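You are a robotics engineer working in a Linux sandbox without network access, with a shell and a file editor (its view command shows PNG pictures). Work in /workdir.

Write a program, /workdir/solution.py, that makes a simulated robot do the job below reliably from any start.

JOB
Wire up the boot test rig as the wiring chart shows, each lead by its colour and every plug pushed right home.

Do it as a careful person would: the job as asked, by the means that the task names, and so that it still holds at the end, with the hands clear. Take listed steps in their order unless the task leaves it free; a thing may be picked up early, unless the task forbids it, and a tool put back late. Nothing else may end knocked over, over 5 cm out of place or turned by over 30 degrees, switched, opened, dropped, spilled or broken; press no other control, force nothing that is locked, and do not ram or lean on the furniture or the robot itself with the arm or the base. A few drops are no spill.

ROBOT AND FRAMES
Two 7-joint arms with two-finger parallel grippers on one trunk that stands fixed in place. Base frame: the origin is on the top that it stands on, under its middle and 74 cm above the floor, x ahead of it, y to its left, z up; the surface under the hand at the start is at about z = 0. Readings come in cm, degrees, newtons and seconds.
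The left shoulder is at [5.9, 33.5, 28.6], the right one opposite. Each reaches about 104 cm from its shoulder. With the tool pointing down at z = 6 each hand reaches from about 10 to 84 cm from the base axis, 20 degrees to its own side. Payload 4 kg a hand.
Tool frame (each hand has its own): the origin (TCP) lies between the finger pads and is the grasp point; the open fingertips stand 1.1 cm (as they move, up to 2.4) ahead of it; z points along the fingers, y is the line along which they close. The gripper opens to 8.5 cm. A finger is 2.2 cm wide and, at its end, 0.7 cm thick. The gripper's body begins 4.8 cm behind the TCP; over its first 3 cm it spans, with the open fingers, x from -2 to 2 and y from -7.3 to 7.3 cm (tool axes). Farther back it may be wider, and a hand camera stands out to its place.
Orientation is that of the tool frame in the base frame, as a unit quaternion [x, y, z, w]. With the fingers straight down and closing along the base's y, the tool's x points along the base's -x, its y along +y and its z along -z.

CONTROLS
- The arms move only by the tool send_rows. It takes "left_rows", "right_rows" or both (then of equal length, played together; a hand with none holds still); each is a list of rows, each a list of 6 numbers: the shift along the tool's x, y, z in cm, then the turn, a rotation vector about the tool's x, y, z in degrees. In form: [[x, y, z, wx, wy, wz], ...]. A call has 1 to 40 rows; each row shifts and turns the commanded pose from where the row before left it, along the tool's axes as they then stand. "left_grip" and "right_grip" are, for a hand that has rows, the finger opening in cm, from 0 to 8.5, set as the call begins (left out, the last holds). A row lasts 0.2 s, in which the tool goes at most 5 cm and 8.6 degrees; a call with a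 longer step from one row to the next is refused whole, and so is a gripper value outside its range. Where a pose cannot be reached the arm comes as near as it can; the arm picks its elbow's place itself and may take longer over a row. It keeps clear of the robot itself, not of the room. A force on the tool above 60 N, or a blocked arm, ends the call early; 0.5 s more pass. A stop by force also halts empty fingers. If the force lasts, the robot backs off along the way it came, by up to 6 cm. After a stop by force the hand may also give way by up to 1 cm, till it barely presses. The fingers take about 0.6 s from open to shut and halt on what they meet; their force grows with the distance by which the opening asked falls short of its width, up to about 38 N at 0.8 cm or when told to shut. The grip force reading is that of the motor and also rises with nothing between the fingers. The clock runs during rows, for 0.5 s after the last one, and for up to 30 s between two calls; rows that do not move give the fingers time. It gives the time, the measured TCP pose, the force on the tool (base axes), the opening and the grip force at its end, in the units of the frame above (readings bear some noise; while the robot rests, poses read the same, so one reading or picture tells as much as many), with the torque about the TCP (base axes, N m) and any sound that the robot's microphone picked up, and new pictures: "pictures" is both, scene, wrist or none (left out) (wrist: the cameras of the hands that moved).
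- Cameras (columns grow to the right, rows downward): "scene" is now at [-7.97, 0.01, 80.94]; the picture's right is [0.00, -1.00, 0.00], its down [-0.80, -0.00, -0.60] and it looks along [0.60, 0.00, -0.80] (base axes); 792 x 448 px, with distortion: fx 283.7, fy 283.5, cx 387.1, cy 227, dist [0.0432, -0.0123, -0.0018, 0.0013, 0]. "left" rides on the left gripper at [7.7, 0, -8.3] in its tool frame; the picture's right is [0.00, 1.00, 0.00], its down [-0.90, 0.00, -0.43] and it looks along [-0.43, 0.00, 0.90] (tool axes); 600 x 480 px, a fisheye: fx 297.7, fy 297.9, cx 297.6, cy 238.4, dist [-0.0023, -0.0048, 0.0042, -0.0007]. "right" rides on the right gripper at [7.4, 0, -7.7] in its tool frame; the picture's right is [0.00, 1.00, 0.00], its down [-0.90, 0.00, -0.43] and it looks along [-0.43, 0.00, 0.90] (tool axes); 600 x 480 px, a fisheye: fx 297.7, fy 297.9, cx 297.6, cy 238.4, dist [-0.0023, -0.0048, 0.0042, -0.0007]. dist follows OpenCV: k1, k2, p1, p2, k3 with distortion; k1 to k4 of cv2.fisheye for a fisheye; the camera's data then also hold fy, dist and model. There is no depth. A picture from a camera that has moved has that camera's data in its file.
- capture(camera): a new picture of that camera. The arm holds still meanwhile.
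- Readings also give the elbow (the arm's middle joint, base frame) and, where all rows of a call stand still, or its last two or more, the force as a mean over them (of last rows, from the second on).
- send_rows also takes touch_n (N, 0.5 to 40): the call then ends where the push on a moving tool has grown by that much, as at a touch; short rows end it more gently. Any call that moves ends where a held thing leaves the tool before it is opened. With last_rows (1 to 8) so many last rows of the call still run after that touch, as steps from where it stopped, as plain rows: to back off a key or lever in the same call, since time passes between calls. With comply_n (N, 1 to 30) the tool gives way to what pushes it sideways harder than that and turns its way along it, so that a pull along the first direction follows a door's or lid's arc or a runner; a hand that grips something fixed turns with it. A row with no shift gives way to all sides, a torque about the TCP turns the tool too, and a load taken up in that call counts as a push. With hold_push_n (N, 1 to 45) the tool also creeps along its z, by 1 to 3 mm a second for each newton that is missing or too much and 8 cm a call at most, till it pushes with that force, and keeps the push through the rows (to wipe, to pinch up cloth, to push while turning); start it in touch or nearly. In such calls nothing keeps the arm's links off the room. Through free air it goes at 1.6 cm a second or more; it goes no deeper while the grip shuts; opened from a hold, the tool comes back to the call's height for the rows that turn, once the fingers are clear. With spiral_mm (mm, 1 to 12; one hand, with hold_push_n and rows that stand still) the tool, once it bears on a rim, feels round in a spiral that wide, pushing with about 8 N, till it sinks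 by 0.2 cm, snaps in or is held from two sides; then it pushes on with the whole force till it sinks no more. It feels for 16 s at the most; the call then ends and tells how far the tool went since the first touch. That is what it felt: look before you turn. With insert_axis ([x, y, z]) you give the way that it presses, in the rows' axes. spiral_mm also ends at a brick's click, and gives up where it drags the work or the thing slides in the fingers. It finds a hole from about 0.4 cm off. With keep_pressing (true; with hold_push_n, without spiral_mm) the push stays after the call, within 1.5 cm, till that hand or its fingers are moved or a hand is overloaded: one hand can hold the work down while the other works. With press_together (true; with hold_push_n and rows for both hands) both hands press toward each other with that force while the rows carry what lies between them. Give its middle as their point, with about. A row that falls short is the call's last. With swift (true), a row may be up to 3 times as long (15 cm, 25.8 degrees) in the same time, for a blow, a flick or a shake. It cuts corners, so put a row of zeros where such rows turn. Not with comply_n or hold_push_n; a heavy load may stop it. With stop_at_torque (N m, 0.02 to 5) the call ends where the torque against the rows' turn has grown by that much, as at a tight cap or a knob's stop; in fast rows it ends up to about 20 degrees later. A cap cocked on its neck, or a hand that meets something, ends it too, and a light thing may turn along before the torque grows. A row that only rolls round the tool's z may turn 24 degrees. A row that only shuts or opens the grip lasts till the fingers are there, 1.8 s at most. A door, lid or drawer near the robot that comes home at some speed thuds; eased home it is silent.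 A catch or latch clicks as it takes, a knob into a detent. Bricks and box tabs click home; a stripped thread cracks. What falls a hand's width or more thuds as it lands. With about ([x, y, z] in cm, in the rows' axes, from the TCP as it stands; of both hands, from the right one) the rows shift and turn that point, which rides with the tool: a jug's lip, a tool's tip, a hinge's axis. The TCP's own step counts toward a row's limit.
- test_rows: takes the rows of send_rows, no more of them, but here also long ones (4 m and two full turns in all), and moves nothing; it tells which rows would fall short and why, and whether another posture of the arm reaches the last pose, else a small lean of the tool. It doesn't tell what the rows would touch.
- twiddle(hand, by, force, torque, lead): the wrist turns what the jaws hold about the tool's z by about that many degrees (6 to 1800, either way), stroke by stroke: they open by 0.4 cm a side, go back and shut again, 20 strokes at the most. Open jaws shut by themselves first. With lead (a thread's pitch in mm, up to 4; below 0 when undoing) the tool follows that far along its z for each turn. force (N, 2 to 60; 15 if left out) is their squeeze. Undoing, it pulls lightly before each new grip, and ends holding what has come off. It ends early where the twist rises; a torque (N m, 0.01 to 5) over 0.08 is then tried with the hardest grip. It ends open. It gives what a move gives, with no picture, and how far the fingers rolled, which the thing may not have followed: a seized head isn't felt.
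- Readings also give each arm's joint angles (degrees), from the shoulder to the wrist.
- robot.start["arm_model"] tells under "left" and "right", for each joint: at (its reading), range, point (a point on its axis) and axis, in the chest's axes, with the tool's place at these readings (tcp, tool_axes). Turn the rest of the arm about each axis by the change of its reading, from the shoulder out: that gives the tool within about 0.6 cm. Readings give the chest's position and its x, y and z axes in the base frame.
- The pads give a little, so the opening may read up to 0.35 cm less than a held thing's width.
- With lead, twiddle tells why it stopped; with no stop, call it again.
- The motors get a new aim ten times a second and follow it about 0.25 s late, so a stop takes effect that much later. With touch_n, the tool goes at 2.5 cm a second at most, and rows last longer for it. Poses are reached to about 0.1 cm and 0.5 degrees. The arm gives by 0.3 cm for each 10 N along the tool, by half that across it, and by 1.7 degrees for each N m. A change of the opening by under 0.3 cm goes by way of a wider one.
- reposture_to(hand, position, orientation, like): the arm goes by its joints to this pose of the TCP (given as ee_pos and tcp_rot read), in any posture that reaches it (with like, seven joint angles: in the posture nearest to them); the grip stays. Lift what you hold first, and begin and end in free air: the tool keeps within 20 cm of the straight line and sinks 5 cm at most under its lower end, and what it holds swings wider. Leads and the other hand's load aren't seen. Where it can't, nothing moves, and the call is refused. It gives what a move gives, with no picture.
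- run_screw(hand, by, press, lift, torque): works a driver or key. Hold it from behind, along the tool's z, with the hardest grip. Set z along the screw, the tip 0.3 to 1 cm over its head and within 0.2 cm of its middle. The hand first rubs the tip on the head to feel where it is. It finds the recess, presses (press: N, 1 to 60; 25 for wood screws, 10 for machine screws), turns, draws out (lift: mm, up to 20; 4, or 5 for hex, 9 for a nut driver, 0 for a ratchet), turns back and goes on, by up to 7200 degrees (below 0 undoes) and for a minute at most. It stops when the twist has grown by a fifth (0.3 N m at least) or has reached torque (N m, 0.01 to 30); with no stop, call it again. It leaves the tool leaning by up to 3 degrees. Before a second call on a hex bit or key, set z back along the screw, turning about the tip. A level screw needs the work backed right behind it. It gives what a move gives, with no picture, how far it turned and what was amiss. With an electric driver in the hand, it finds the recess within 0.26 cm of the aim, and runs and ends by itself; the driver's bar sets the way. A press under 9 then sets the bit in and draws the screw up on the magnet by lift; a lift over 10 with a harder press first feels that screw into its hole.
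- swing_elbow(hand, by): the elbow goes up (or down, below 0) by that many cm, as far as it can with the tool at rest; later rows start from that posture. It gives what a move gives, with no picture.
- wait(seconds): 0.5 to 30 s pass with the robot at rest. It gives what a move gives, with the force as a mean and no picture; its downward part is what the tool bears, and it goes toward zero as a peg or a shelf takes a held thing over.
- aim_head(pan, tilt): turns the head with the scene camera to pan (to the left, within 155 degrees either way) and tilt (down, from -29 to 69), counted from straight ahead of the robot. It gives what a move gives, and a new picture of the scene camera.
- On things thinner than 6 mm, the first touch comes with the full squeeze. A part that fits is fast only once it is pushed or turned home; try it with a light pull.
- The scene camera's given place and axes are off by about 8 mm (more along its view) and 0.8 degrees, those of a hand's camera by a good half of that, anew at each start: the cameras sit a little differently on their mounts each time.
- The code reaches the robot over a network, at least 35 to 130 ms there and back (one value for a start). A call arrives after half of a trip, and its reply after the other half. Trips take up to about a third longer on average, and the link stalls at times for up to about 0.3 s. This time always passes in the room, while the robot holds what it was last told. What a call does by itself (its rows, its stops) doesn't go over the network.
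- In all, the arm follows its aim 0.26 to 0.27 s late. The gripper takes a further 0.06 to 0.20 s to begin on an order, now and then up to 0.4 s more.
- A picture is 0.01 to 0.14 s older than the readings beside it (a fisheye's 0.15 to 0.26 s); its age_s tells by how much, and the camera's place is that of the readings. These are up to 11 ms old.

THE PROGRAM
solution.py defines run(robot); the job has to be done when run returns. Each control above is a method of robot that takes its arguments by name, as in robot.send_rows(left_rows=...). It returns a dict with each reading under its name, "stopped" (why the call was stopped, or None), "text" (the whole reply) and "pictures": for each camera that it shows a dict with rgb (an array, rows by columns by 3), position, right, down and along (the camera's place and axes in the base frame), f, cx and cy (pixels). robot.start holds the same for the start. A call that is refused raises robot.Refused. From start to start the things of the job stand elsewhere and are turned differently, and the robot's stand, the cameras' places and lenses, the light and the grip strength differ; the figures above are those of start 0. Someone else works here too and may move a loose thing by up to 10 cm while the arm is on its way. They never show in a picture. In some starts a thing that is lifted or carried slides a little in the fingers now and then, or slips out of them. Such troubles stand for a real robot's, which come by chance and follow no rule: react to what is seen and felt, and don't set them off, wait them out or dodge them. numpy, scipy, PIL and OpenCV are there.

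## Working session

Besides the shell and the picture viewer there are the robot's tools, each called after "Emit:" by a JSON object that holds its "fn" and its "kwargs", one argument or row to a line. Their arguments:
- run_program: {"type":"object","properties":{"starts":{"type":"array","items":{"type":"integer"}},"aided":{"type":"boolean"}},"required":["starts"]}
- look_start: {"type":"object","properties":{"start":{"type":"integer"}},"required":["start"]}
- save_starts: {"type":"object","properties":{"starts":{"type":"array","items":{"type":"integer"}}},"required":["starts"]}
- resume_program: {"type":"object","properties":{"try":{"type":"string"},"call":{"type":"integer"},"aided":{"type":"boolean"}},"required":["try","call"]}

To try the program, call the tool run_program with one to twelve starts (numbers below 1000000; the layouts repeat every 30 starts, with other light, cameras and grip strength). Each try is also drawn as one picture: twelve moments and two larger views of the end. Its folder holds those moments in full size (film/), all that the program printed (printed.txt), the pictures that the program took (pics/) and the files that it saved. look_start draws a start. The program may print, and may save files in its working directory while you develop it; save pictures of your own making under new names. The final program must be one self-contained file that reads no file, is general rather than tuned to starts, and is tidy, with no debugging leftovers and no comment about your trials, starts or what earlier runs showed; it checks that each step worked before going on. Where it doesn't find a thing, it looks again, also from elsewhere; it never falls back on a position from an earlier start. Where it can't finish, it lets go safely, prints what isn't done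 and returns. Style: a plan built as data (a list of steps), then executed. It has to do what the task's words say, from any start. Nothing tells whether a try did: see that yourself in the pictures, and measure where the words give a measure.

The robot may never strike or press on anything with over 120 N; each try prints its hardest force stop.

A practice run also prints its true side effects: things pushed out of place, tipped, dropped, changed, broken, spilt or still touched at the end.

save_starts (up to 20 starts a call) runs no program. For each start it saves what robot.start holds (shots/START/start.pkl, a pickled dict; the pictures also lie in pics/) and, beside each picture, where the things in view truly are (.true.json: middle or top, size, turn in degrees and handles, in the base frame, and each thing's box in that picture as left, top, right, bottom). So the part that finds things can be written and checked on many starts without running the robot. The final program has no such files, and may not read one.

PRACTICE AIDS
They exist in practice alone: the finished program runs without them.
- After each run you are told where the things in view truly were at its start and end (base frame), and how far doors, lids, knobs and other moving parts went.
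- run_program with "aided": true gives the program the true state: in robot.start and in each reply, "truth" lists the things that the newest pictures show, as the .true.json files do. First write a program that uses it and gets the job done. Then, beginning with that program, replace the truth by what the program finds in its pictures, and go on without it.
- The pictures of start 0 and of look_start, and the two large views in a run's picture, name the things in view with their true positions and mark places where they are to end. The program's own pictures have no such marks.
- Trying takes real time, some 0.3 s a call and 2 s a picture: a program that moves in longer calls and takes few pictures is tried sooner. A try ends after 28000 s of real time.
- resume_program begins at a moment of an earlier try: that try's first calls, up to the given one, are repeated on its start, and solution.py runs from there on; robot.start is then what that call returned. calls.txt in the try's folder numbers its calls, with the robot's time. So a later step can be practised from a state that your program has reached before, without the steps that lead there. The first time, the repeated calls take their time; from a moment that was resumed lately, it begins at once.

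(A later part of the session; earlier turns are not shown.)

```bash
cd /workdir && sed -n 800,1230p solution.py
```

```text
        return TopView(view, self.rig, fingers, self.feet)

    def overview(self, y, back=0.0, lean=-20):
        """Looks down on the bench in front of the rig, about this y."""
        y = float(np.clip(y, max(-40, self.rig.place[1] + BENCH_RIGHT + 24), 40))
        hand = self.take_turn(max(self.hands, key=lambda hand: y * hand.outward + 28 * (hand is self.working)))
        turn = fingers_down(np.clip(y * hand.outward - 20, 0, 20) * hand.outward, lean)
        pose = Pose((self.rig.place[0] - 1 - back, y, 17 + max(0, back)), turn)
        raised = hand.lifted(hand.pose, TRAVEL_HEIGHT)
        if not hand.reaches([raised, pose]):
            hand.park()
            raised = hand.pose
        hand.move(raised, pose, pace=4.8, grip=2.6)
        return self.look(hand)

    def loose_plugs(self, top, colour):
        """The loose plugs of a lead that a view shows, by the socket that each belongs in."""
        names = [name for name in CHART[colour] if name not in self.seated]
        kinds = [SOCKETS[name].kind for name in names]
        found = top.loose_plugs(colour, set(kinds), self.taken_seats())[:len(names)]

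        def merit(pairs):
            plugs = [(fits[SOCKETS[name].kind], self.seat(name)) for name, fits in pairs]
            return sum(plug.score - 2e-5 * plug.pose.distance(seat) ** 2 for plug, seat in plugs)

        pairs = max((list(zip(order, found)) for order in permutations(names)), key=merit)
        plugs = {name: fits[SOCKETS[name].kind] for name, fits in pairs}
        self.last_seen.update({name: plug.pose for name, plug in plugs.items()})
        return plugs

    def scan(self):
        """Notes where the leads lie."""
        sightings = {colour: [] for colour in CHART}
        for across in (-28, -3, 22):
            top = self.overview(self.rig.place[1] + across)
            for colour in CHART:
                sightings[colour].append(self.loose_plugs(top, colour))
        for found in sightings.values():
            best = max(found, key=lambda plugs: sum(plug.score for plug in plugs.values()))
            self.last_seen.update({name: plug.pose for name, plug in best.items()})

    def find(self, name):
        """A view that shows the plug for a socket, and that plug, whether loose or half in."""
        colour, seat = LEAD_OF[name], self.seat(name)
        y = 0.7 * self.last_seen.get(name, seat).place[1] + 0.3 * seat.place[1]
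        tops = []
        for aside, back in ((0, 0), (8, -4), (-8, 5), (24, 3), (-24, 3), (-8, -4)):
            tops.append(self.overview(y + aside + 3 * (self.tries[name] % 3 - 1), back))
            loose = self.loose_plugs(tops[-1], colour).get(name)
            stuck = self.tries[name] > 1 and tops[-1].plug_in(colour, SOCKETS[name].kind, seat)
            if stuck and not (loose and loose.score > stuck.score + 0.15):
                return tops[-1], stuck
            if loose:
                return tops[-1], loose
        return tops[0], None

    def crowding(self, top, colour, places, width):
        """For each of these grip places on a lead, whether a lead or the unseen is in the fingers' way."""
        reach = width / 2 + 0.3 + FINGER_THICKNESS
        flat = patch((-1.3, 1.3), (-reach, reach))
        points = np.array([place.apply(flat) for place in places])
        crowded = top.read(top.visible, points).mean(-1) < 0.7
        hanging = points + np.interp(self.rig.place[0] - points[..., :1], (4, 15), (SOCKET_HEIGHT - 0.5, 0)) * UP
        for other, names in CHART.items():
            solid = top.solid(other).astype(np.float32)
            if other == colour:
                crowded |= top.read(solid, points) @ (abs(flat[:, 1]) > width / 2 + 0.6) > 3
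            else:
                for level in [points, hanging] if self.taken_seats(names) else [points]:
                    crowded |= top.read(solid, level).sum(-1) > 3
        return crowded

    # ---- taking hold and letting go

    def take(self, hand, pose, width, roll=0, flatten=False):
        """Closes on a thing with the fingertips on the bench; False if they can't get down there.

        The fingers narrow just above the bench, so that they come down inside any cable nearby.
        Where they catch on the thing's own edge, a nudge from both sides centres it. A tipped plug
        is met with the hand rolled alike, held lightly and set flat before it is squeezed. To flatten
        one whose tail may stand off the bench, that light hold is taken higher up.
        """
        entry = rolled(pose, width, roll)
        above = entry.shifted(UP * 1.4)
        hand.move(pose.shifted(UP * 6), above, pace=2.0, grip=width + SPARE_OPENING)
        hand.settle(above, 0.2)
        hand.feel(entry.shifted(UP * 0.4), 3, 0.25)
        for openings in ([width + 0.3], [width, width + 0.35]):
            for opening in openings:
                hand.grip(opening)
            hand.feel(entry.shifted(-UP * 0.4), 4, 0.15)
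            if hand.pose.place[2] - entry.place[2] < 0.14:
                if flatten:
                    hand.move(hand.pose.shifted(UP * 0.55))
                if roll or flatten:
                    hand.grip(width - 0.15)
                    hand.go([entry.toward(pose, 0.5), pose, pose.shifted(-UP * 0.3)], 0.15, touch_n=20)
                self.squeeze(hand, width)
                return True
        self.let_go(hand, width)
        return False

    def squeeze(self, hand, width):
        """Shuts the fingers; a plug that rolls on edge between them reads narrow and lifts the hand."""
        height = hand.pose.place[2]
        felt = hand.grip(0)
        least, most = (width - 0.105, width + 0.14) if width > CABLE_WIDTH else (0.05, width + 0.35)
        if not least < felt < most or hand.pose.place[2] - height > 0.13:
            self.let_go(hand, max(felt, width))
            raise PoorHold(f"the fingers didn't get a square hold (they closed to {felt} cm)")

    def let_go(self, hand, width):
        hand.grip(width + SPARE_OPENING)
        hand.go([hand.pose.shifted(UP * 8 - AHEAD * 0.6)], 2.0)

    def put_down(self, hand, width):
        if not hand.feel(hand.pose.shifted(UP * (TIP + 0.9 - hand.pose.place[2])), 8, 1.0):
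            hand.feel(hand.pose.shifted(-UP * 1.0), 3, 0.2)
        self.let_go(hand, width)

    # ---- plugging in

    def way_to_socket(self, kind, pose, name):
        """The poses through which a plug goes from the bench into its socket."""
        seat, pin = self.seat(name), SHAPES[kind].pin
        x, y, _ = self.rig.inverse().apply(pose.apply(AHEAD * pin))
        overhung = any(abs(SOCKETS[other].y - y) < 3 for other in self.seated)
        lifted = pose.shifted(UP * (CARRY_HEIGHT - pose.place[2]) - AHEAD * max(0.0, x + (4 if overhung else 1.5)))
        ready = seat @ Pose(-AHEAD * (pin + 0.4))
        above = ready.shifted(UP * (CARRY_HEIGHT - SOCKET_HEIGHT) - AHEAD * 0.4)
        return [pose, pose.toward(lifted, 0.5), lifted, lifted.toward(above, 0.5), above, ready, seat]

    def plugging_grasps(self, kind, pose, name):
        """The grasps that take a plug from this pose right into its socket, best first."""
        shape, way = SHAPES[kind], self.way_to_socket(kind, pose, name)
        if min(self.clearance(step.apply(rod(shape.pin, 0, 1, 1, 0.2))) for step in way[1:3]) < 0.2:
            return []
        tools = [tool_on(shape.height, GRIP_BEHIND, lean) for lean in LEANS]
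        tools += [tool_on(shape.height, TAIL_GRIP_BEHIND, lean) for lean in (5, 2) if kind == 'banana']
        rated = [(rank / 3 + max(0, 3 - slack) + (grasp.hand is not self.working), grasp)
                 for rank, tool in enumerate(tools) for slack, grasp in self.grasps(tool, way, shape.width)]
        return [grasp for _, grasp in sorted(rated, key=lambda entry: entry[0])]

    def connect(self, name):
        """Takes the plug for a socket there, or first to a place from where that can be done."""
        self.tries[name] += 1
        top, plug = self.find(name)
        if plug is None:
            self.shift(top, name, self.last_seen.get(name, self.seat(name)), by_cable=True)
            raise Setback('its plug is nowhere to be seen')
        if plug.pose.place[2] > SOCKET_HEIGHT / 2:
            return self.push_again(top, plug, name)
        grasp = self.choose(self.plugging_grasps(plug.kind, plug.pose, name))
        if grasp is None:
            self.shift(top, name, plug.pose, by_cable=False)
            raise Setback('its plug lay out of reach')
        picked = self.pick_up(grasp, plug, name)
        if picked is None:
            self.hindered[name] += 1
            self.shift(top, name, plug.pose, by_cable=self.hindered[name] != 3)
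            raise Setback("the fingers couldn't get at its plug")
        self.plug_up(grasp.hand, name, top, *picked)

    def pick_up(self, grasp, plug, name):
        """Grips a plug; returns a close view from before and the plug's pose in the tool frame, or None."""
        hand, colour, width = grasp.hand, LEAD_OF[name], grasp.width
        for roll in (0, 0) if plug.kind == 'banana' else ROLLS:
            if roll and not self.manages(hand, Pose(), [rolled(grasp.way[0], width, roll)], width):
                continue
            close, pose = self.look_closely(grasp, colour, plug)
            if self.hindered[name] < 2 and self.crowding(close, colour, [pose @ Pose(-GRIP_BEHIND * AHEAD)], width)[0]:
                return None
            try:
                if not self.take(hand, pose @ grasp.tool, width, roll, flatten=self.pushes[name] % 2):
                    return None
            except PoorHold as setback:
                print(f'Grip the plug for {name}: {setback}')
                continue
            held = Pose((hand.pose.inverse() @ pose).place * (1, 0, 1), grasp.tool.turn.T)
            if self.hindered[name] < 4 and self.straddles(hand, held, name):
                self.let_go(hand, width)
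                return None
            return close, held
        return None

    def straddles(self, hand, held, name):
        """Whether another lead runs between the fingers, over the plug that they hold."""
        view = View(hand.picture(), hand.mount)
        return covered_share(view, LEAD_OF[name], SOCKETS[name].kind, hand.pose @ held) > 0.08

    def look_closely(self, grasp, colour, plug):
        """A view from right over a plug, and the plug's pose in it."""
        hand = grasp.hand
        hand.move(*(hand.lifted(grasp.way[0], height) for height in (TRAVEL_HEIGHT, CLOSE_LOOK_HEIGHT)),
                  grip=grasp.width + SPARE_OPENING)
        close = self.look(hand)
        for fits in close.loose_plugs(colour, [plug.kind], self.taken_seats()):
            pose = fits[plug.kind].pose
            if pose.distance(plug.pose) < 1.2 and pose.angle(plug.pose) < 12:
                return close, pose
        raise Setback("its plug wasn't where it had been seen")

    def plug_up(self, hand, name, top, close, held):
        """Carries the held plug to its socket, first drawing it back if a lead lies across its pin."""
        kind, pose = SOCKETS[name].kind, hand.pose @ held
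        shape, way = SHAPES[kind], self.way_to_socket(kind, pose, name)
        if self.crowding(close, LEAD_OF[name], [pose @ Pose(0.8 * AHEAD)], shape.width)[0]:
            detour = [pose] + self.way_to_socket(kind, pose @ Pose((-shape.pin - 0.8, 0, 0.3)), name)
            way = detour if self.manages(hand, held.inverse(), detour, shape.width) else way
        try:
            hand.move(*(step @ held.inverse() for step in way[1:-1]), pace=2.0, touch_n=10)
            hand.settle(way[-2] @ held.inverse(), 0.1)
            self.push_home(hand, held, name, was_in=False)
        except Setback:
            self.lay_aside(top, hand, held, name)
            raise

    def push_home(self, hand, held, name, was_in):
        """Pushes the held plug in until it snaps, tries it with a light pull and lets go."""
        seat, width = self.seat(name), SHAPES[SOCKETS[name].kind].width
        inward = seat.turn[:, 0]
        self.pushes[name] += 1
        reply = hand.send([STILL] * 2, hold_push_n=25, spiral_mm=5, insert_axis=(inward @ hand.pose.turn).tolist())
        gap = -(seat.inverse() @ hand.pose @ held).place[0]
        if hand.read('grip_width') < width - 0.3:
            raise Setback('its plug slipped out of the fingers')
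        if 'snap' not in str(reply.get('heard')) and not (was_in and gap < 0.2):
            raise Setback("its plug didn't snap in")
        if gap > 0.19 and self.pushes[name] < 3:
            raise Setback('its plug stopped short of home')
        if not hand.feel(hand.pose.shifted(-inward * 0.6), 3, 0.05):
            raise Setback("its plug didn't hold against a light pull")
        self.seated.add(name)
        self.let_go(hand, width)

    def lay_aside(self, top, hand, held, name):
        """After a mishap, lays the plug down where it can lie flat, if the fingers still hold it."""
        kind, seat, width = SOCKETS[name].kind, self.seat(name), hand.read('grip_width')
        if width > 0.5:
            if seat.distance(hand.pose @ held) < 4:
                hand.feel(hand.pose.shifted(-AHEAD * 2.5), 30, 0.5)
            for place in islice(self.clear_places(top, name, seat.shifted(-AHEAD * 8)), 30):
                way = self.way_to_socket(kind, place, name)[4::-1]
                if self.manages(hand, held.inverse(), way, width):
                    hand.go([step @ held.inverse() for step in way[:-1]], 2.0, touch_n=10)
                    break
            self.put_down(hand, width)
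        self.last_seen[name] = hand.pose @ held

    def push_again(self, top, plug, name):
        """Grips a plug that sticks in its socket and pushes it home."""
        shape = SHAPES[plug.kind]
        way = [plug.pose, self.seat(name)]
        grasp = self.choose(grasp for lean in LEANS
                            for _, grasp in self.grasps(tool_on(1.4, GRIP_BEHIND + 0.2, lean), way, shape.width))
        if grasp is None:
            raise Setback("its plug can't be reached in the socket")
        hand, pose = grasp.hand, grasp.way[0]
        hand.move(hand.lifted(pose, TRAVEL_HEIGHT), pose.shifted(UP * 2), pace=2.0, grip=shape.width + SPARE_OPENING)
        hand.move(pose, pace=0.4, touch_n=3)
        self.squeeze(hand, shape.width)
        held = hand.pose.inverse() @ plug.pose
        try:
            self.push_home(hand, held, name, was_in=True)
        except Setback:
            self.lay_aside(top, hand, held, name)
            raise

    # ---- moving a lead to where it can be worked on

    def clear_places(self, top, name, pose):
        """Places from where a plug could go right into its socket: first near, free and roomy ones."""
        colour, kind, seat = LEAD_OF[name], SOCKETS[name].kind, self.seat(name)
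        places = [Pose((*seat.apply((x, y, 0))[:2], SHAPES[kind].height / 2), turned(pose.yaw * share))
                  for x in range(-18, -3, 2) for y in range(-24, 25, 2) for share in (0, 0.5, 1)]
        places = [place for place in places if place.distance(pose) > 3.5
                  and all(place.distance(anchor) < 24 for anchor in self.taken_seats(CHART[colour]))]
        costs = np.array([place.distance(pose) + abs(place.yaw) / 20 for place in places])
        for behind, width, cost in ((GRIP_BEHIND, 4.0, 15), (4.5, 1.0, 8), (7.0, 1.0, 4)):
            costs += cost * self.crowding(top, colour, [place @ Pose(-behind * AHEAD) for place in places], width)
        tight = []
        for place in (places[index] for index in np.argsort(costs)):
            if self.plugging_grasps(kind, place, name):
                if all(self.plugging_grasps(kind, place.shifted(by), name) for by in (AHEAD, -AHEAD, LEFT, -LEFT)):
                    yield place
                else:
                    tight.append(place)
        yield from tight

    def shifting_grasps(self, top, name, pose, by_cable):
        """The grasps that bring a plug to a better place or, failing that, half of the way."""
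        colour, shape = LEAD_OF[name], SHAPES[SOCKETS[name].kind]
        cable = [spot for spot in top.cable_poses(colour)
                 if all(spot.distance(anchor) > 12 for anchor in self.taken_seats(CHART[colour]))]
        holds = [] if by_cable else [(pose @ Pose(-GRIP_BEHIND * AHEAD), shape.width, shape.height)]
        holds += [(spot, CABLE_WIDTH, CABLE_WIDTH) for spot in sorted(cable, key=Pose(pose.apply(-4 * AHEAD)).distance)]

        def drawback(choice):
            part, (spot, width, _) = choice
            tried = sum(np.linalg.norm((spot.place - place)[:2]) < 0.8 for place in self.tried_holds)
            return 2 * tried + 3 * self.crowding(top, colour, [spot], width + 0.4)[0] - part

        places = list(islice(self.clear_places(top, name, pose), 30))
        for part, (spot, width, height) in sorted(product((1.0, 0.5), holds[:18]), key=drawback):
            tools = [tool_on(height, 0, lean, yaw) for lean in SHIFT_LEANS for yaw in (0, 180)]
            tools = [tool for tool in tools if self.grasps(tool, [spot], width)]
            lift = UP * (0.8 if width == CABLE_WIDTH else 2.0)
            for place in places:
                lying = Pose((*pose.place[:2], place.place[2]), turned(pose.yaw))
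                end = lying.toward(place, part) @ lying.inverse() @ spot
                way = [spot, spot.shifted(lift), spot.toward(end, 0.5).shifted(lift), end.shifted(lift), end]
                found = [entry for tool in tools for entry in self.grasps(tool, way, width)]
                if found:
                    yield next((grasp for slack, grasp in found if slack > 1.5), found[0][1])

    def shift(self, top, name, pose, by_cable):
        """Moves a plug to a better place, held by its body or else drawn along by its cable."""
        grasp = self.choose(self.shifting_grasps(top, name, pose, by_cable))
        if grasp is None:
            raise Setback("its plug can't be got at")
        hand, width = grasp.hand, grasp.width
        self.tried_holds.append((grasp.way[0] @ grasp.tool.inverse()).place)
        hand.move(hand.lifted(grasp.way[0], TRAVEL_HEIGHT))
        if self.take(hand, grasp.way[0], width):
            hand.go(grasp.way[1:-1], 2.0, touch_n=6)
            self.put_down(hand, width)

    # ---- checking and ordering

    def shows_home(self, top, name):
        """Whether a plug sits square and deep; one that a second push has confirmed is judged more mildly."""
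        seat = self.seat(name)
        least_score, widest_gap = (0.6, 0.28) if name in self.redone else (0.87, 0.13)
        plug = abs(seat.place[1] - top.eye[1]) < 12 and top.plug_in(LEAD_OF[name], SOCKETS[name].kind, seat)
        return bool(plug) and plug.score > least_score and -(seat.inverse() @ plug.pose).place[0] < widest_gap

    def inspect(self):
        """Looks at every seated plug; one that has come out, or partly out, counts as loose again."""
        doubtful = set(self.seated)
        for name in SOCKETS:
            for aside in (-7, 0, 5):
                if name in doubtful:
                    top = self.overview(self.seat(name).place[1] + aside, back=-4, lean=-5)
                    doubtful = {other for other in doubtful if not self.shows_home(top, other)}
        self.seated -= doubtful
        self.redone |= doubtful

    def steady(self):
        """After a setback, opens the working hand and lifts it clear."""
        if self.working:
            self.working.grip(max(2.6, self.working.read('grip_width')))
            self.working.go([self.working.lifted(self.working.pose, CLOSE_LOOK_HEIGHT)], 2.0)

    def cramped(self, name):
        """Whether a plug can be taken to a socket from few of the places in front of it."""
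        kind, seat = SOCKETS[name].kind, self.seat(name)
        places = [Pose((*seat.apply((x, y, 0))[:2], SHAPES[kind].height / 2)) for x in (-6, -10) for y in (-6, 0, 6)]
        return np.mean([bool(self.plugging_grasps(kind, place, name)) for place in places]) < 0.6

    def socket_order(self):
        """The open sockets, in an order in which a plugged lead seldom hangs over a loose plug.

        A plug that must first be shifted needs more room, and at a cramped socket goes before its neighbour.
        Plugging one end of a lead swings the other about, so the end that lies farther out goes last,
        and if neither does, the end that has no plugged neighbour.
        """
        poses = {name: self.last_seen.get(name, self.seat(name)) for name in SOCKETS if name not in self.seated}
        lying = {name: self.rig.inverse().apply(pose.apply(-GRIP_BEHIND * AHEAD)) for name, pose in poses.items()}
        room = {name: 5 if self.plugging_grasps(SOCKETS[name].kind, pose, name) else 10 for name, pose in poses.items()}
        urgent = [name for name in poses if room[name] > 5 and self.cramped(name)]

        def hindrance(first, later):
            left, right = (SOCKETS[name].y for name in CHART[first])
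            corners = np.array([(0, left), (-10, left), (-15, (left + right) / 2), (-10, right), (0, right)])
            loop = np.linspace(corners[:-1], corners[1:], 12).reshape(-1, 2)
            return sum(max(0.0, 1 - np.linalg.norm(loop - lying[name][:2], axis=1).min() / room[name]) ** 2
                       + 1.5 * (name in urgent and min(abs(SOCKETS[name].y - y) for y in (left, right)) < 5)
                       for name in CHART[later] if name in lying)

        def cost(order):
            travel = np.abs(np.diff([20] + [SOCKETS[CHART[colour][0]].y for colour in order])).sum()
            return sum(hindrance(*pair) for pair in combinations(order, 2)) + 1e-3 * travel

        names = []
        for colour in min(permutations(CHART), key=cost):
            ends = [name for name in CHART[colour] if name in lying]
            left_hemmed, right_hemmed = (any(abs(SOCKETS[name].y - SOCKETS[other].y) < 7 for other in names)
                                         for name in CHART[colour])
            lies_left = sum(lying[name][1] - SOCKETS[name].y for name in ends) > 8 * (left_hemmed - right_hemmed)
            names += ends[::-1] if lies_left else ends
        return names


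# ------------------------------------------------------------------------------------------------
# The plan

Step = namedtuple('Step', 'title action arguments tries')
ROUNDS = 5


def carry_out(job, plan):
    """Does the steps in turn, each until it works or its tries are used up; tells whether all worked."""
    worked = 0
    for step in plan:
        for _ in range(step.tries):
            try:
                step.action(*step.arguments)
                worked += 1
                break
            except (Setback, job.robot.Refused) as setback:
                print(f'{step.title}: {setback}')
                job.steady()
    return worked == len(plan)


def run(robot):
    job = Job(robot)
    preparation = [Step('Make room', job.make_room, (), 2), Step('Find the rig', job.survey, (), 3)]
    carry_out(job, preparation)
    if job.rig:
        carry_out(job, [Step('Find the leads', job.scan, (), 2)])
        for _ in range(ROUNDS):
            wiring = [Step(f'Plug {LEAD_OF[name]} into {name}', job.connect, (name,), 5) for name in job.socket_order()]
            if wiring:
                carry_out(job, wiring + [Step('Look the plugs over', job.inspect, (), 2)])
    carry_out(job, [Step('Clear the hands', job.clear_hands, (), 2)])
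    undone = [f'{LEAD_OF[name]} in {name}' for name in SOCKETS if name not in job.seated]
    print('Not done: ' + ', '.join(undone) if undone else 'All eight plugs are home.')
```

Emit:
{"fn": "run_program", "kwargs": {
  "starts": [324,325,326,327,328,329,332,340,345,348,352,356]
}}

```text
start 324: the program ran to its end; ended at 369 s after 222 calls; force stops 0; side effects: none; picture: runs/051_start324/film.png
truly, at the start (base frame, cm): black lead middle [24.8, 19.9, 0.2]; black banana plug middle [31.4, 28.9, 0.6], turned -60.0 degrees; black banana plug middle [35.8, 21.1, 0.6], turned -62.0 degrees; red lead middle [28.4, 11.6, 0.4]; red banana plug middle [38.8, 15.7, 0.6], turned -91.0 degrees; red banana plug middle [38.4, 6.6, 0.6], turned -93.0 degrees; blue lead middle [27.2, -11.8, 0.2]; blue slim usb plug middle [33.3, -3.0, 0.4], turned -60.0 degrees; blue wide usb plug middle [37.9, -10.7, 0.5], turned -60.0 degrees; white lead middle [28.3, -36.5, 0.2]; white slim usb plug middle [34.3, -27.6, 0.4], turned -59.0 degrees; white wide usb plug middle [39.0, -35.3, 0.5], turned -59.0 degrees
truly, at the end (base frame, cm): black lead middle [34.7, 13.3, 2.8]; black banana plug middle [44.0, 21.9, 5.0], turned -90.0 degrees; black banana plug middle [44.0, 5.0, 5.0], turned -90.0 degrees; red lead middle [34.7, 8.8, 2.7]; red banana plug middle [44.0, 17.1, 5.0], turned -90.0 degrees; red banana plug middle [44.0, 0.5, 5.0], turned -90.0 degrees; blue lead middle [34.3, -11.1, 2.7]; blue slim usb plug middle [43.5, -5.5, 5.0], turned -89.0 degrees; blue wide usb plug middle [43.6, -16.6, 5.0], turned -90.0 degrees; white lead middle [34.3, -27.5, 3.1]; white slim usb plug middle [43.5, -21.4, 5.0], turned -90.0 degrees; white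 wide usb plug middle [43.6, -33.5, 5.1], turned -90.0 degrees
All eight plugs are home.

start 325: the program ran to its end; ended at 392 s after 214 calls; force stops 0; side effects: none; picture: runs/051_start325/film.png
truly, at the start (base frame, cm): black lead middle [18.0, 14.9, 0.2]; black banana plug middle [26.9, 21.5, 0.6], turned -77.0 degrees; black banana plug middle [28.9, 12.7, 0.6], turned -77.0 degrees; red lead middle [23.8, -0.4, 0.2]; red banana plug middle [34.9, -0.3, 0.6], turned -113.0 degrees; red banana plug middle [31.3, -8.6, 0.6], turned -113.0 degrees; blue lead middle [28.7, -17.5, 0.2]; blue slim usb plug middle [39.4, -18.0, 0.4], turned -118.0 degrees; blue wide usb plug middle [35.3, -26.1, 0.5], turned -118.0 degrees; white lead middle [24.3, -33.7, 0.2]; white slim usb plug middle [35.0, -32.8, 0.4], turned -110.0 degrees; white wide usb plug middle [32.1, -41.3, 0.5], turned -110.0 degrees
truly, at the end (base frame, cm): black lead middle [34.7, 8.4, 2.7]; black banana plug middle [44.0, 16.9, 5.0], turned -90.0 degrees; black banana plug middle [44.0, 0.0, 5.0], turned -90.0 degrees; red lead middle [34.8, 3.9, 2.6]; red banana plug middle [44.0, 12.1, 5.0], turned -90.0 degrees; red banana plug middle [44.0, -4.5, 5.0], turned -90.0 degrees; blue lead middle [34.2, -16.2, 3.1]; blue slim usb plug middle [43.5, -10.5, 5.0], turned -89.0 degrees; blue wide usb plug middle [43.6, -21.6, 5.1], turned -90.0 degrees; white lead middle [34.3, -32.5, 3.0]; white slim usb plug middle [43.5, -26.4, 5.0], turned -90.0 degrees; white wide usb plug middle [43.6, -38.5, 5.1], turned -90.0 degrees
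All eight plugs are home.

start 326: the program ran to its end; ended at 456 s after 263 calls; force stops 0; side effects: none; picture: runs/051_start326/film.png
truly, at the start (base frame, cm): black lead middle [16.5, 24.1, 0.2]; black banana plug middle [27.6, 23.2, 0.6], turned -118.0 degrees; black banana plug middle [23.3, 15.3, 0.6], turned -118.0 degrees; red lead middle [17.3, 4.8, 0.2]; red banana plug middle [28.0, 7.8, 0.6], turned -98.0 degrees; red banana plug middle [26.7, -1.1, 0.6], turned -98.0 degrees; blue lead middle [19.2, -12.2, 0.2]; blue slim usb plug middle [29.9, -13.1, 0.4], turned -120.0 degrees; blue wide usb plug middle [25.5, -21.0, 0.5], turned -120.0 degrees; white lead middle [18.9, -34.7, 0.2]; white slim usb plug middle [25.7, -26.5, 0.4], turned -65.0 degrees; white wide usb plug middle [29.7, -34.6, 0.5], turned -65.0 degrees
truly, at the end (base frame, cm): black lead middle [24.7, 8.3, 2.8]; black banana plug middle [34.0, 16.9, 5.0], turned -90.0 degrees; black banana plug middle [34.0, 0.0, 5.0], turned -90.0 degrees; red lead middle [24.7, 3.9, 2.7]; red banana plug middle [34.0, 12.1, 5.0], turned -90.0 degrees; red banana plug middle [34.0, -4.5, 5.0], turned -90.0 degrees; blue lead middle [24.2, -16.0, 3.0]; blue slim usb plug middle [33.5, -10.5, 5.0], turned -91.0 degrees; blue wide usb plug middle [33.6, -21.6, 5.1], turned -90.0 degrees; white lead middle [24.3, -32.8, 2.8]; white slim usb plug middle [33.4, -26.4, 5.0], turned -90.0 degrees; white wide usb plug middle [33.6, -38.5, 5.1], turned -91.0 degrees
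Plug white into charger 5V: its plug lay out of reach
Plug white into meter IN: its plug lay out of reach
All eight plugs are home.

start 327: the program ran to its end; ended at 396 s after 230 calls; force stops 0; side effects: none; picture: runs/051_start327/film.png
truly, at the start (base frame, cm): black lead middle [13.7, 21.1, 0.2]; black banana plug middle [24.1, 25.3, 0.6], turned -92.0 degrees; black banana plug middle [23.8, 16.3, 0.6], turned -92.0 degrees; red lead middle [24.4, 1.0, 0.2]; red banana plug middle [34.0, 6.6, 0.6], turned -83.0 degrees; red banana plug middle [35.1, -2.3, 0.6], turned -83.0 degrees; blue lead middle [16.6, -14.0, 0.2]; blue slim usb plug middle [23.8, -6.0, 0.4], turned -67.0 degrees; blue wide usb plug middle [27.4, -14.2, 0.5], turned -67.0 degrees; white lead middle [18.3, -27.5, 0.2]; white slim usb plug middle [29.0, -28.5, 0.4], turned -120.0 degrees; white wide usb plug middle [24.6, -36.4, 0.5], turned -120.0 degrees
truly, at the end (base frame, cm): black lead middle [29.7, 13.3, 2.8]; black banana plug middle [39.0, 21.9, 5.0], turned -90.0 degrees; black banana plug middle [39.0, 5.0, 5.0], turned -90.0 degrees; red lead middle [29.7, 9.0, 2.6]; red banana plug middle [39.0, 17.1, 5.0], turned -90.0 degrees; red banana plug middle [39.0, 0.5, 5.0], turned -90.0 degrees; blue lead middle [29.2, -11.0, 3.1]; blue slim usb plug middle [38.5, -5.5, 5.0], turned -90.0 degrees; blue wide usb plug middle [38.6, -16.6, 5.1], turned -90.0 degrees; white lead middle [29.3, -27.5, 3.0]; white slim usb plug middle [38.5, -21.4, 5.0], turned -90.0 degrees; white wide usb plug middle [38.6, -33.5, 5.1], turned -90.0 degrees
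Plug white into charger 5V: its plug lay out of reach
All eight plugs are home.

start 328: the program ran to its end; ended at 427 s after 238 calls; force stops 0; side effects: none; picture: runs/051_start328/film.png
truly, at the start (base frame, cm): black lead middle [23.9, 14.8, 0.2]; black banana plug middle [32.4, 22.0, 0.6], turned -73.0 degrees; black banana plug middle [35.0, 13.4, 0.6], turned -73.0 degrees; red lead middle [23.7, 2.9, 0.2]; red banana plug middle [34.4, 6.1, 0.6], turned -97.0 degrees; red banana plug middle [33.3, -2.8, 0.6], turned -97.0 degrees; blue lead middle [20.5, -20.4, 0.3]; blue slim usb plug middle [31.0, -17.2, 0.4], turned -97.0 degrees; blue wide usb plug middle [29.4, -25.8, 0.5], turned -96.0 degrees; white lead middle [18.0, -29.8, 0.4]; white slim usb plug middle [28.6, -31.3, 0.4], turned -122.0 degrees; white wide usb plug middle [23.9, -38.9, 0.5], turned -123.0 degrees
truly, at the end (base frame, cm): black lead middle [29.7, 8.4, 2.8]; black banana plug middle [39.0, 16.9, 5.0], turned -90.0 degrees; black banana plug middle [39.0, 0.0, 5.0], turned -90.0 degrees; red lead middle [29.7, 3.9, 2.6]; red banana plug middle [39.0, 12.1, 5.0], turned -90.0 degrees; red banana plug middle [39.0, -4.5, 5.0], turned -90.0 degrees; blue lead middle [29.6, -17.8, 2.9]; blue slim usb plug middle [38.5, -10.6, 5.0], turned -88.0 degrees; blue wide usb plug middle [38.6, -21.6, 5.1], turned -89.0 degrees; white lead middle [29.8, -30.0, 3.6]; white slim usb plug middle [38.5, -26.4, 5.0], turned -91.0 degrees; white wide usb plug middle [38.6, -38.5, 5.1], turned -90.0 degrees
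Plug white into charger 5V: its plug lay out of reach
All eight plugs are home.

start 329: the program ran to its end; ended at 364 s after 213 calls; force stops 0; side effects: none; picture: runs/051_start329/film.png
truly, at the start (base frame, cm): black lead middle [21.5, 31.9, 0.2]; black banana plug middle [32.6, 32.2, 0.6], turned -113.0 degrees; black banana plug middle [29.2, 23.9, 0.6], turned -113.0 degrees; red lead middle [28.4, 18.1, 0.2]; red banana plug middle [39.5, 19.0, 0.6], turned -109.0 degrees; red banana plug middle [36.5, 10.5, 0.6], turned -109.0 degrees; blue lead middle [26.9, -7.0, 0.2]; blue slim usb plug middle [36.8, -2.9, 0.4], turned -92.0 degrees; blue wide usb plug middle [36.5, -11.9, 0.5], turned -92.0 degrees; white lead middle [24.3, -22.0, 0.2]; white slim usb plug middle [35.0, -22.2, 0.4], turned -116.0 degrees; white wide usb plug middle [31.2, -30.3, 0.5], turned -116.0 degrees
truly, at the end (base frame, cm): black lead middle [34.7, 18.3, 2.8]; black banana plug middle [44.0, 26.9, 5.0], turned -90.0 degrees; black banana plug middle [44.0, 10.0, 5.0], turned -90.0 degrees; red lead middle [34.7, 13.8, 2.7]; red banana plug middle [44.0, 22.1, 5.0], turned -90.0 degrees; red banana plug middle [44.0, 5.5, 5.0], turned -90.0 degrees; blue lead middle [34.2, -6.1, 3.0]; blue slim usb plug middle [43.5, -0.5, 5.0], turned -90.0 degrees; blue wide usb plug middle [43.6, -11.6, 5.1], turned -90.0 degrees; white lead middle [34.3, -22.5, 3.0]; white slim usb plug middle [43.5, -16.4, 5.0], turned -90.0 degrees; white wide usb plug middle [43.6, -28.5, 5.1], turned -90.0 degrees
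All eight plugs are home.

start 332: the program ran to its end; ended at 544 s after 277 calls; force stops 0; side effects: none; picture: runs/051_start332/film.png
truly, at the start (base frame, cm): black lead middle [19.5, 21.3, 0.2]; black banana plug middle [30.1, 24.9, 0.6], turned -95.0 degrees; black banana plug middle [29.2, 15.9, 0.6], turned -96.0 degrees; red lead middle [14.3, 7.1, 0.2]; red banana plug middle [25.1, 10.0, 0.6], turned -98.0 degrees; red banana plug middle [23.8, 1.1, 0.6], turned -98.0 degrees; blue lead middle [11.7, -11.0, 0.2]; blue slim usb plug middle [21.1, -6.0, 0.4], turned -87.0 degrees; blue wide usb plug middle [21.7, -15.0, 0.5], turned -87.0 degrees; white lead middle [19.0, -32.3, 0.2]; white slim usb plug middle [27.4, -25.6, 0.4], turned -76.0 degrees; white wide usb plug middle [29.6, -34.3, 0.5], turned -76.0 degrees
truly, at the end (base frame, cm): black lead middle [24.7, 8.4, 2.7]; black banana plug middle [34.0, 16.9, 5.0], turned -90.0 degrees; black banana plug middle [34.0, 0.0, 5.0], turned -90.0 degrees; red lead middle [24.8, 3.8, 2.6]; red banana plug middle [34.0, 12.1, 5.0], turned -90.0 degrees; red banana plug middle [34.0, -4.5, 5.0], turned -90.0 degrees; blue lead middle [24.2, -16.1, 2.9]; blue slim usb plug middle [33.5, -10.5, 5.0], turned -89.0 degrees; blue wide usb plug middle [33.6, -21.6, 5.1], turned -90.0 degrees; white lead middle [24.2, -32.5, 3.1]; white slim usb plug middle [33.5, -26.4, 5.1], turned -90.0 degrees; white wide usb plug middle [33.6, -38.5, 5.0], turned -90.0 degrees
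Plug black into supply -: its plug lay out of reach
Plug white into charger 5V: its plug lay out of reach
Plug white into meter IN: its plug lay out of reach
All eight plugs are home.

start 340: the program ran to its end; ended at 719 s after 375 calls; force stops 0; side effects: none; picture: runs/051_start340/film.png
truly, at the start (base frame, cm): black lead middle [21.1, 36.8, 0.2]; black banana plug middle [31.7, 40.2, 0.6], turned -96.0 degrees; black banana plug middle [30.7, 31.3, 0.6], turned -96.0 degrees; red lead middle [15.0, 12.6, 0.3]; red banana plug middle [23.1, 20.6, 0.6], turned -69.0 degrees; red banana plug middle [26.0, 12.2, 0.6], turned -68.0 degrees; blue lead middle [17.0, 4.4, 0.3]; blue slim usb plug middle [27.8, 5.2, 0.4], turned -108.0 degrees; blue wide usb plug middle [24.6, -3.2, 0.5], turned -112.0 degrees; white lead middle [16.0, -16.5, 0.2]; white slim usb plug middle [26.6, -18.3, 0.4], turned -125.0 degrees; white wide usb plug middle [21.5, -25.8, 0.5], turned -125.0 degrees
truly, at the end (base frame, cm): black lead middle [24.8, 23.3, 2.5]; black banana plug middle [34.0, 31.9, 5.0], turned -90.0 degrees; black banana plug middle [34.0, 15.0, 5.0], turned -90.0 degrees; red lead middle [24.7, 18.5, 2.6]; red banana plug middle [34.0, 27.1, 5.0], turned -90.0 degrees; red banana plug middle [34.0, 10.5, 5.0], turned -90.0 degrees; blue lead middle [24.3, -1.4, 2.7]; blue slim usb plug middle [33.5, 4.5, 5.0], turned -90.0 degrees; blue wide usb plug middle [33.6, -6.6, 5.0], turned -90.0 degrees; white lead middle [24.3, -17.5, 2.7]; white slim usb plug middle [33.5, -11.4, 5.0], turned -90.0 degrees; white wide usb plug middle [33.6, -23.5, 5.0], turned -90.0 degrees
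Plug black into supply -: its plug lay out of reach
Plug red into supply +: the fingers couldn't get at its plug
Plug blue into tester USB: its plug lay out of reach
Plug blue into tester USB: its plug lay out of reach
Plug blue into tester USB: the fingers couldn't get at its plug
Plug blue into tester USB: the fingers couldn't get at its plug
Plug white into charger 5V: its plug lay out of reach
All eight plugs are home.

start 345: the program ran to its end; ended at 516 s after 287 calls; force stops 0; side effects: none; picture: runs/051_start345/film.png
truly, at the start (base frame, cm): black lead middle [29.3, 22.3, 0.2]; black banana plug middle [39.0, 27.7, 0.6], turned -85.0 degrees; black banana plug middle [39.8, 18.7, 0.6], turned -85.0 degrees; red lead middle [21.1, -2.7, 0.2]; red banana plug middle [32.2, -4.2, 0.6], turned -122.0 degrees; red banana plug middle [27.4, -11.9, 0.6], turned -122.0 degrees; blue lead middle [24.8, -20.5, 0.2]; blue slim usb plug middle [35.3, -18.3, 0.4], turned -103.0 degrees; blue wide usb plug middle [33.4, -27.1, 0.5], turned -103.0 degrees; white lead middle [19.4, -35.8, 0.2]; white slim usb plug middle [29.9, -37.5, 0.4], turned -125.0 degrees; white wide usb plug middle [24.9, -45.0, 0.5], turned -125.0 degrees
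truly, at the end (base frame, cm): black lead middle [29.8, 3.2, 2.7]; black banana plug middle [39.0, 11.9, 5.0], turned -90.0 degrees; black banana plug middle [39.0, -5.0, 5.0], turned -90.0 degrees; red lead middle [29.8, -1.1, 2.5]; red banana plug middle [39.0, 7.1, 5.0], turned -90.0 degrees; red banana plug middle [39.0, -9.5, 5.0], turned -90.0 degrees; blue lead middle [29.2, -21.1, 3.0]; blue slim usb plug middle [38.5, -15.5, 5.0], turned -89.0 degrees; blue wide usb plug middle [38.6, -26.6, 5.1], turned -90.0 degrees; white lead middle [29.3, -37.3, 3.0]; white slim usb plug middle [38.5, -31.4, 5.0], turned -89.0 degrees; white wide usb plug middle [38.6, -43.5, 5.1], turned -90.0 degrees
Plug black into tester -: its plug lay out of reach
Plug black into supply -: its plug lay out of reach
Plug white into meter IN: its plug lay out of reach
Plug white into charger 5V: its plug lay out of reach
All eight plugs are home.

start 348: the program ran to its end; ended at 446 s after 251 calls; force stops 0; side effects: none; picture: runs/051_start348/film.png
truly, at the start (base frame, cm): black lead middle [28.5, 20.2, 0.2]; black banana plug middle [38.3, 25.6, 0.6], turned -85.0 degrees; black banana plug middle [39.0, 16.6, 0.6], turned -85.0 degrees; red lead middle [21.8, 3.2, 0.2]; red banana plug middle [31.4, 8.9, 0.6], turned -83.0 degrees; red banana plug middle [32.5, 0.0, 0.6], turned -83.0 degrees; blue lead middle [27.4, -16.7, 0.3]; blue slim usb plug middle [37.2, -12.5, 0.4], turned -92.0 degrees; blue wide usb plug middle [37.1, -21.5, 0.5], turned -94.0 degrees; white lead middle [29.3, -18.2, 0.2]; white slim usb plug middle [40.2, -17.8, 0.4], turned -112.0 degrees; white wide usb plug middle [36.5, -26.1, 0.5], turned -106.0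 degrees
truly, at the end (base frame, cm): black lead middle [34.8, 13.4, 2.6]; black banana plug middle [44.0, 21.9, 5.0], turned -90.0 degrees; black banana plug middle [44.0, 5.0, 5.0], turned -90.0 degrees; red lead middle [34.7, 8.9, 2.8]; red banana plug middle [44.0, 17.1, 5.0], turned -90.0 degrees; red banana plug middle [44.0, 0.5, 5.0], turned -90.0 degrees; blue lead middle [34.2, -11.1, 3.0]; blue slim usb plug middle [43.5, -5.5, 5.0], turned -90.0 degrees; blue wide usb plug middle [43.6, -16.6, 5.1], turned -90.0 degrees; white lead middle [34.2, -27.5, 3.1]; white slim usb plug middle [43.5, -21.4, 5.1], turned -90.0 degrees; white wide usb plug middle [43.6, -33.5, 5.1], turned -90.0 degrees
Plug red into supply +: the fingers couldn't get at its plug
Plug white into meter IN: its plug lay out of reach
All eight plugs are home.

start 352: the program ran to its end; ended at 931 s after 577 calls; force stops 0; side effects: none; picture: runs/051_start352/film.png
truly, at the start (base frame, cm): black lead middle [15.3, 20.5, 0.2]; black banana plug middle [24.2, 27.2, 0.6], turned -77.0 degrees; black banana plug middle [26.2, 18.4, 0.6], turned -77.0 degrees; red lead middle [21.4, -1.4, 0.3]; red banana plug middle [28.1, 7.9, 0.6], turned -58.0 degrees; red banana plug middle [32.4, -0.7, 0.6], turned -62.0 degrees; blue lead middle [30.2, 0.3, 0.2]; blue slim usb plug middle [40.8, 1.5, 0.4], turned -108.0 degrees; blue wide usb plug middle [38.2, -7.1, 0.5], turned -108.0 degrees; white lead middle [28.2, -18.7, 0.2]; white slim usb plug middle [37.9, -14.2, 0.4], turned -90.0 degrees; white wide usb plug middle [38.1, -23.2, 0.5], turned -90.0 degrees
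truly, at the end (base frame, cm): black lead middle [34.7, 13.3, 2.7]; black banana plug middle [44.0, 21.9, 5.0], turned -90.0 degrees; black banana plug middle [44.0, 5.0, 5.0], turned -90.0 degrees; red lead middle [34.8, 8.9, 2.6]; red banana plug middle [44.0, 17.1, 5.0], turned -90.0 degrees; red banana plug middle [44.0, 0.5, 5.0], turned -90.0 degrees; blue lead middle [34.3, -9.9, 3.1]; blue slim usb plug middle [43.5, -5.5, 5.0], turned -90.0 degrees; blue wide usb plug middle [43.6, -16.6, 5.0], turned -90.0 degrees; white lead middle [34.0, -26.2, 3.4]; white slim usb plug middle [43.5, -21.4, 5.0], turned -90.0 degrees; white wide usb plug middle [43.4, -33.1, 4.9], turned -103.0 degrees
Plug white into meter IN: its plug slipped out of the fingers
Plug white into meter IN: its plug slipped out of the fingers
Plug white into meter IN: the fingers didn't get a square hold (they closed to 0.0 cm)
Plug white into meter IN: the fingers didn't get a square hold (they closed to 0.0 cm)
Plug white into meter IN: the fingers didn't get a square hold (they closed to 0.0 cm)
Plug white into meter IN: its plug is nowhere to be seen
Plug white into meter IN: its plug lay out of reach
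Plug white into meter IN: the fingers couldn't get at its plug
Plug white into charger 5V: its plug wasn't where it had been seen
Plug white into charger 5V: its plug wasn't where it had been seen
Plug white into charger 5V: its plug wasn't where it had been seen
Plug white into charger 5V: its plug wasn't where it had been seen
Plug white into charger 5V: its plug wasn't where it had been seen
Plug white into charger 5V: its plug wasn't where it had been seen
Plug white into charger 5V: its plug wasn't where it had been seen
Plug white into charger 5V: its plug wasn't where it had been seen
Plug white into charger 5V: its plug wasn't where it had been seen
Plug white into charger 5V: its plug wasn't where it had been seen
Plug white into charger 5V: its plug wasn't where it had been seen
Plug white into charger 5V: its plug wasn't where it had been seen
Plug white into charger 5V: its plug wasn't where it had been seen
Plug white into charger 5V: its plug wasn't where it had been seen
Plug white into charger 5V: its plug wasn't where it had been seen
Not done: white in charger 5V

start 356: the program ran to its end; ended at 448 s after 255 calls; force stops 0; side effects: none; picture: runs/051_start356/film.png
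truly, at the start (base frame, cm): black lead middle [16.5, 24.1, 0.2]; black banana plug middle [27.6, 23.2, 0.6], turned -118.0 degrees; black banana plug middle [23.3, 15.3, 0.6], turned -118.0 degrees; red lead middle [17.2, 4.8, 0.2]; red banana plug middle [28.0, 7.8, 0.6], turned -98.0 degrees; red banana plug middle [26.7, -1.1, 0.6], turned -98.0 degrees; blue lead middle [19.2, -12.2, 0.2]; blue slim usb plug middle [29.9, -13.1, 0.4], turned -120.0 degrees; blue wide usb plug middle [25.5, -20.9, 0.5], turned -120.0 degrees; white lead middle [18.9, -34.7, 0.2]; white slim usb plug middle [25.7, -26.5, 0.4], turned -65.0 degrees; white wide usb plug middle [29.7, -34.6, 0.5], turned -65.0 degrees
truly, at the end (base frame, cm): black lead middle [24.7, 8.3, 2.8]; black banana plug middle [34.0, 16.9, 5.0], turned -90.0 degrees; black banana plug middle [34.0, 0.0, 5.0], turned -90.0 degrees; red lead middle [24.7, 3.9, 2.7]; red banana plug middle [34.0, 12.1, 5.0], turned -90.0 degrees; red banana plug middle [34.0, -4.5, 5.0], turned -91.0 degrees; blue lead middle [24.2, -16.0, 3.1]; blue slim usb plug middle [33.5, -10.5, 5.0], turned -90.0 degrees; blue wide usb plug middle [33.6, -21.6, 5.1], turned -90.0 degrees; white lead middle [24.3, -32.5, 2.8]; white slim usb plug middle [33.5, -26.3, 5.0], turned -92.0 degrees; white wide usb plug middle [33.6, -38.5, 5.1], turned -91.0 degrees
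Plug white into charger 5V: its plug lay out of reach
Plug white into meter IN: its plug lay out of reach
All eight plugs are home.
```

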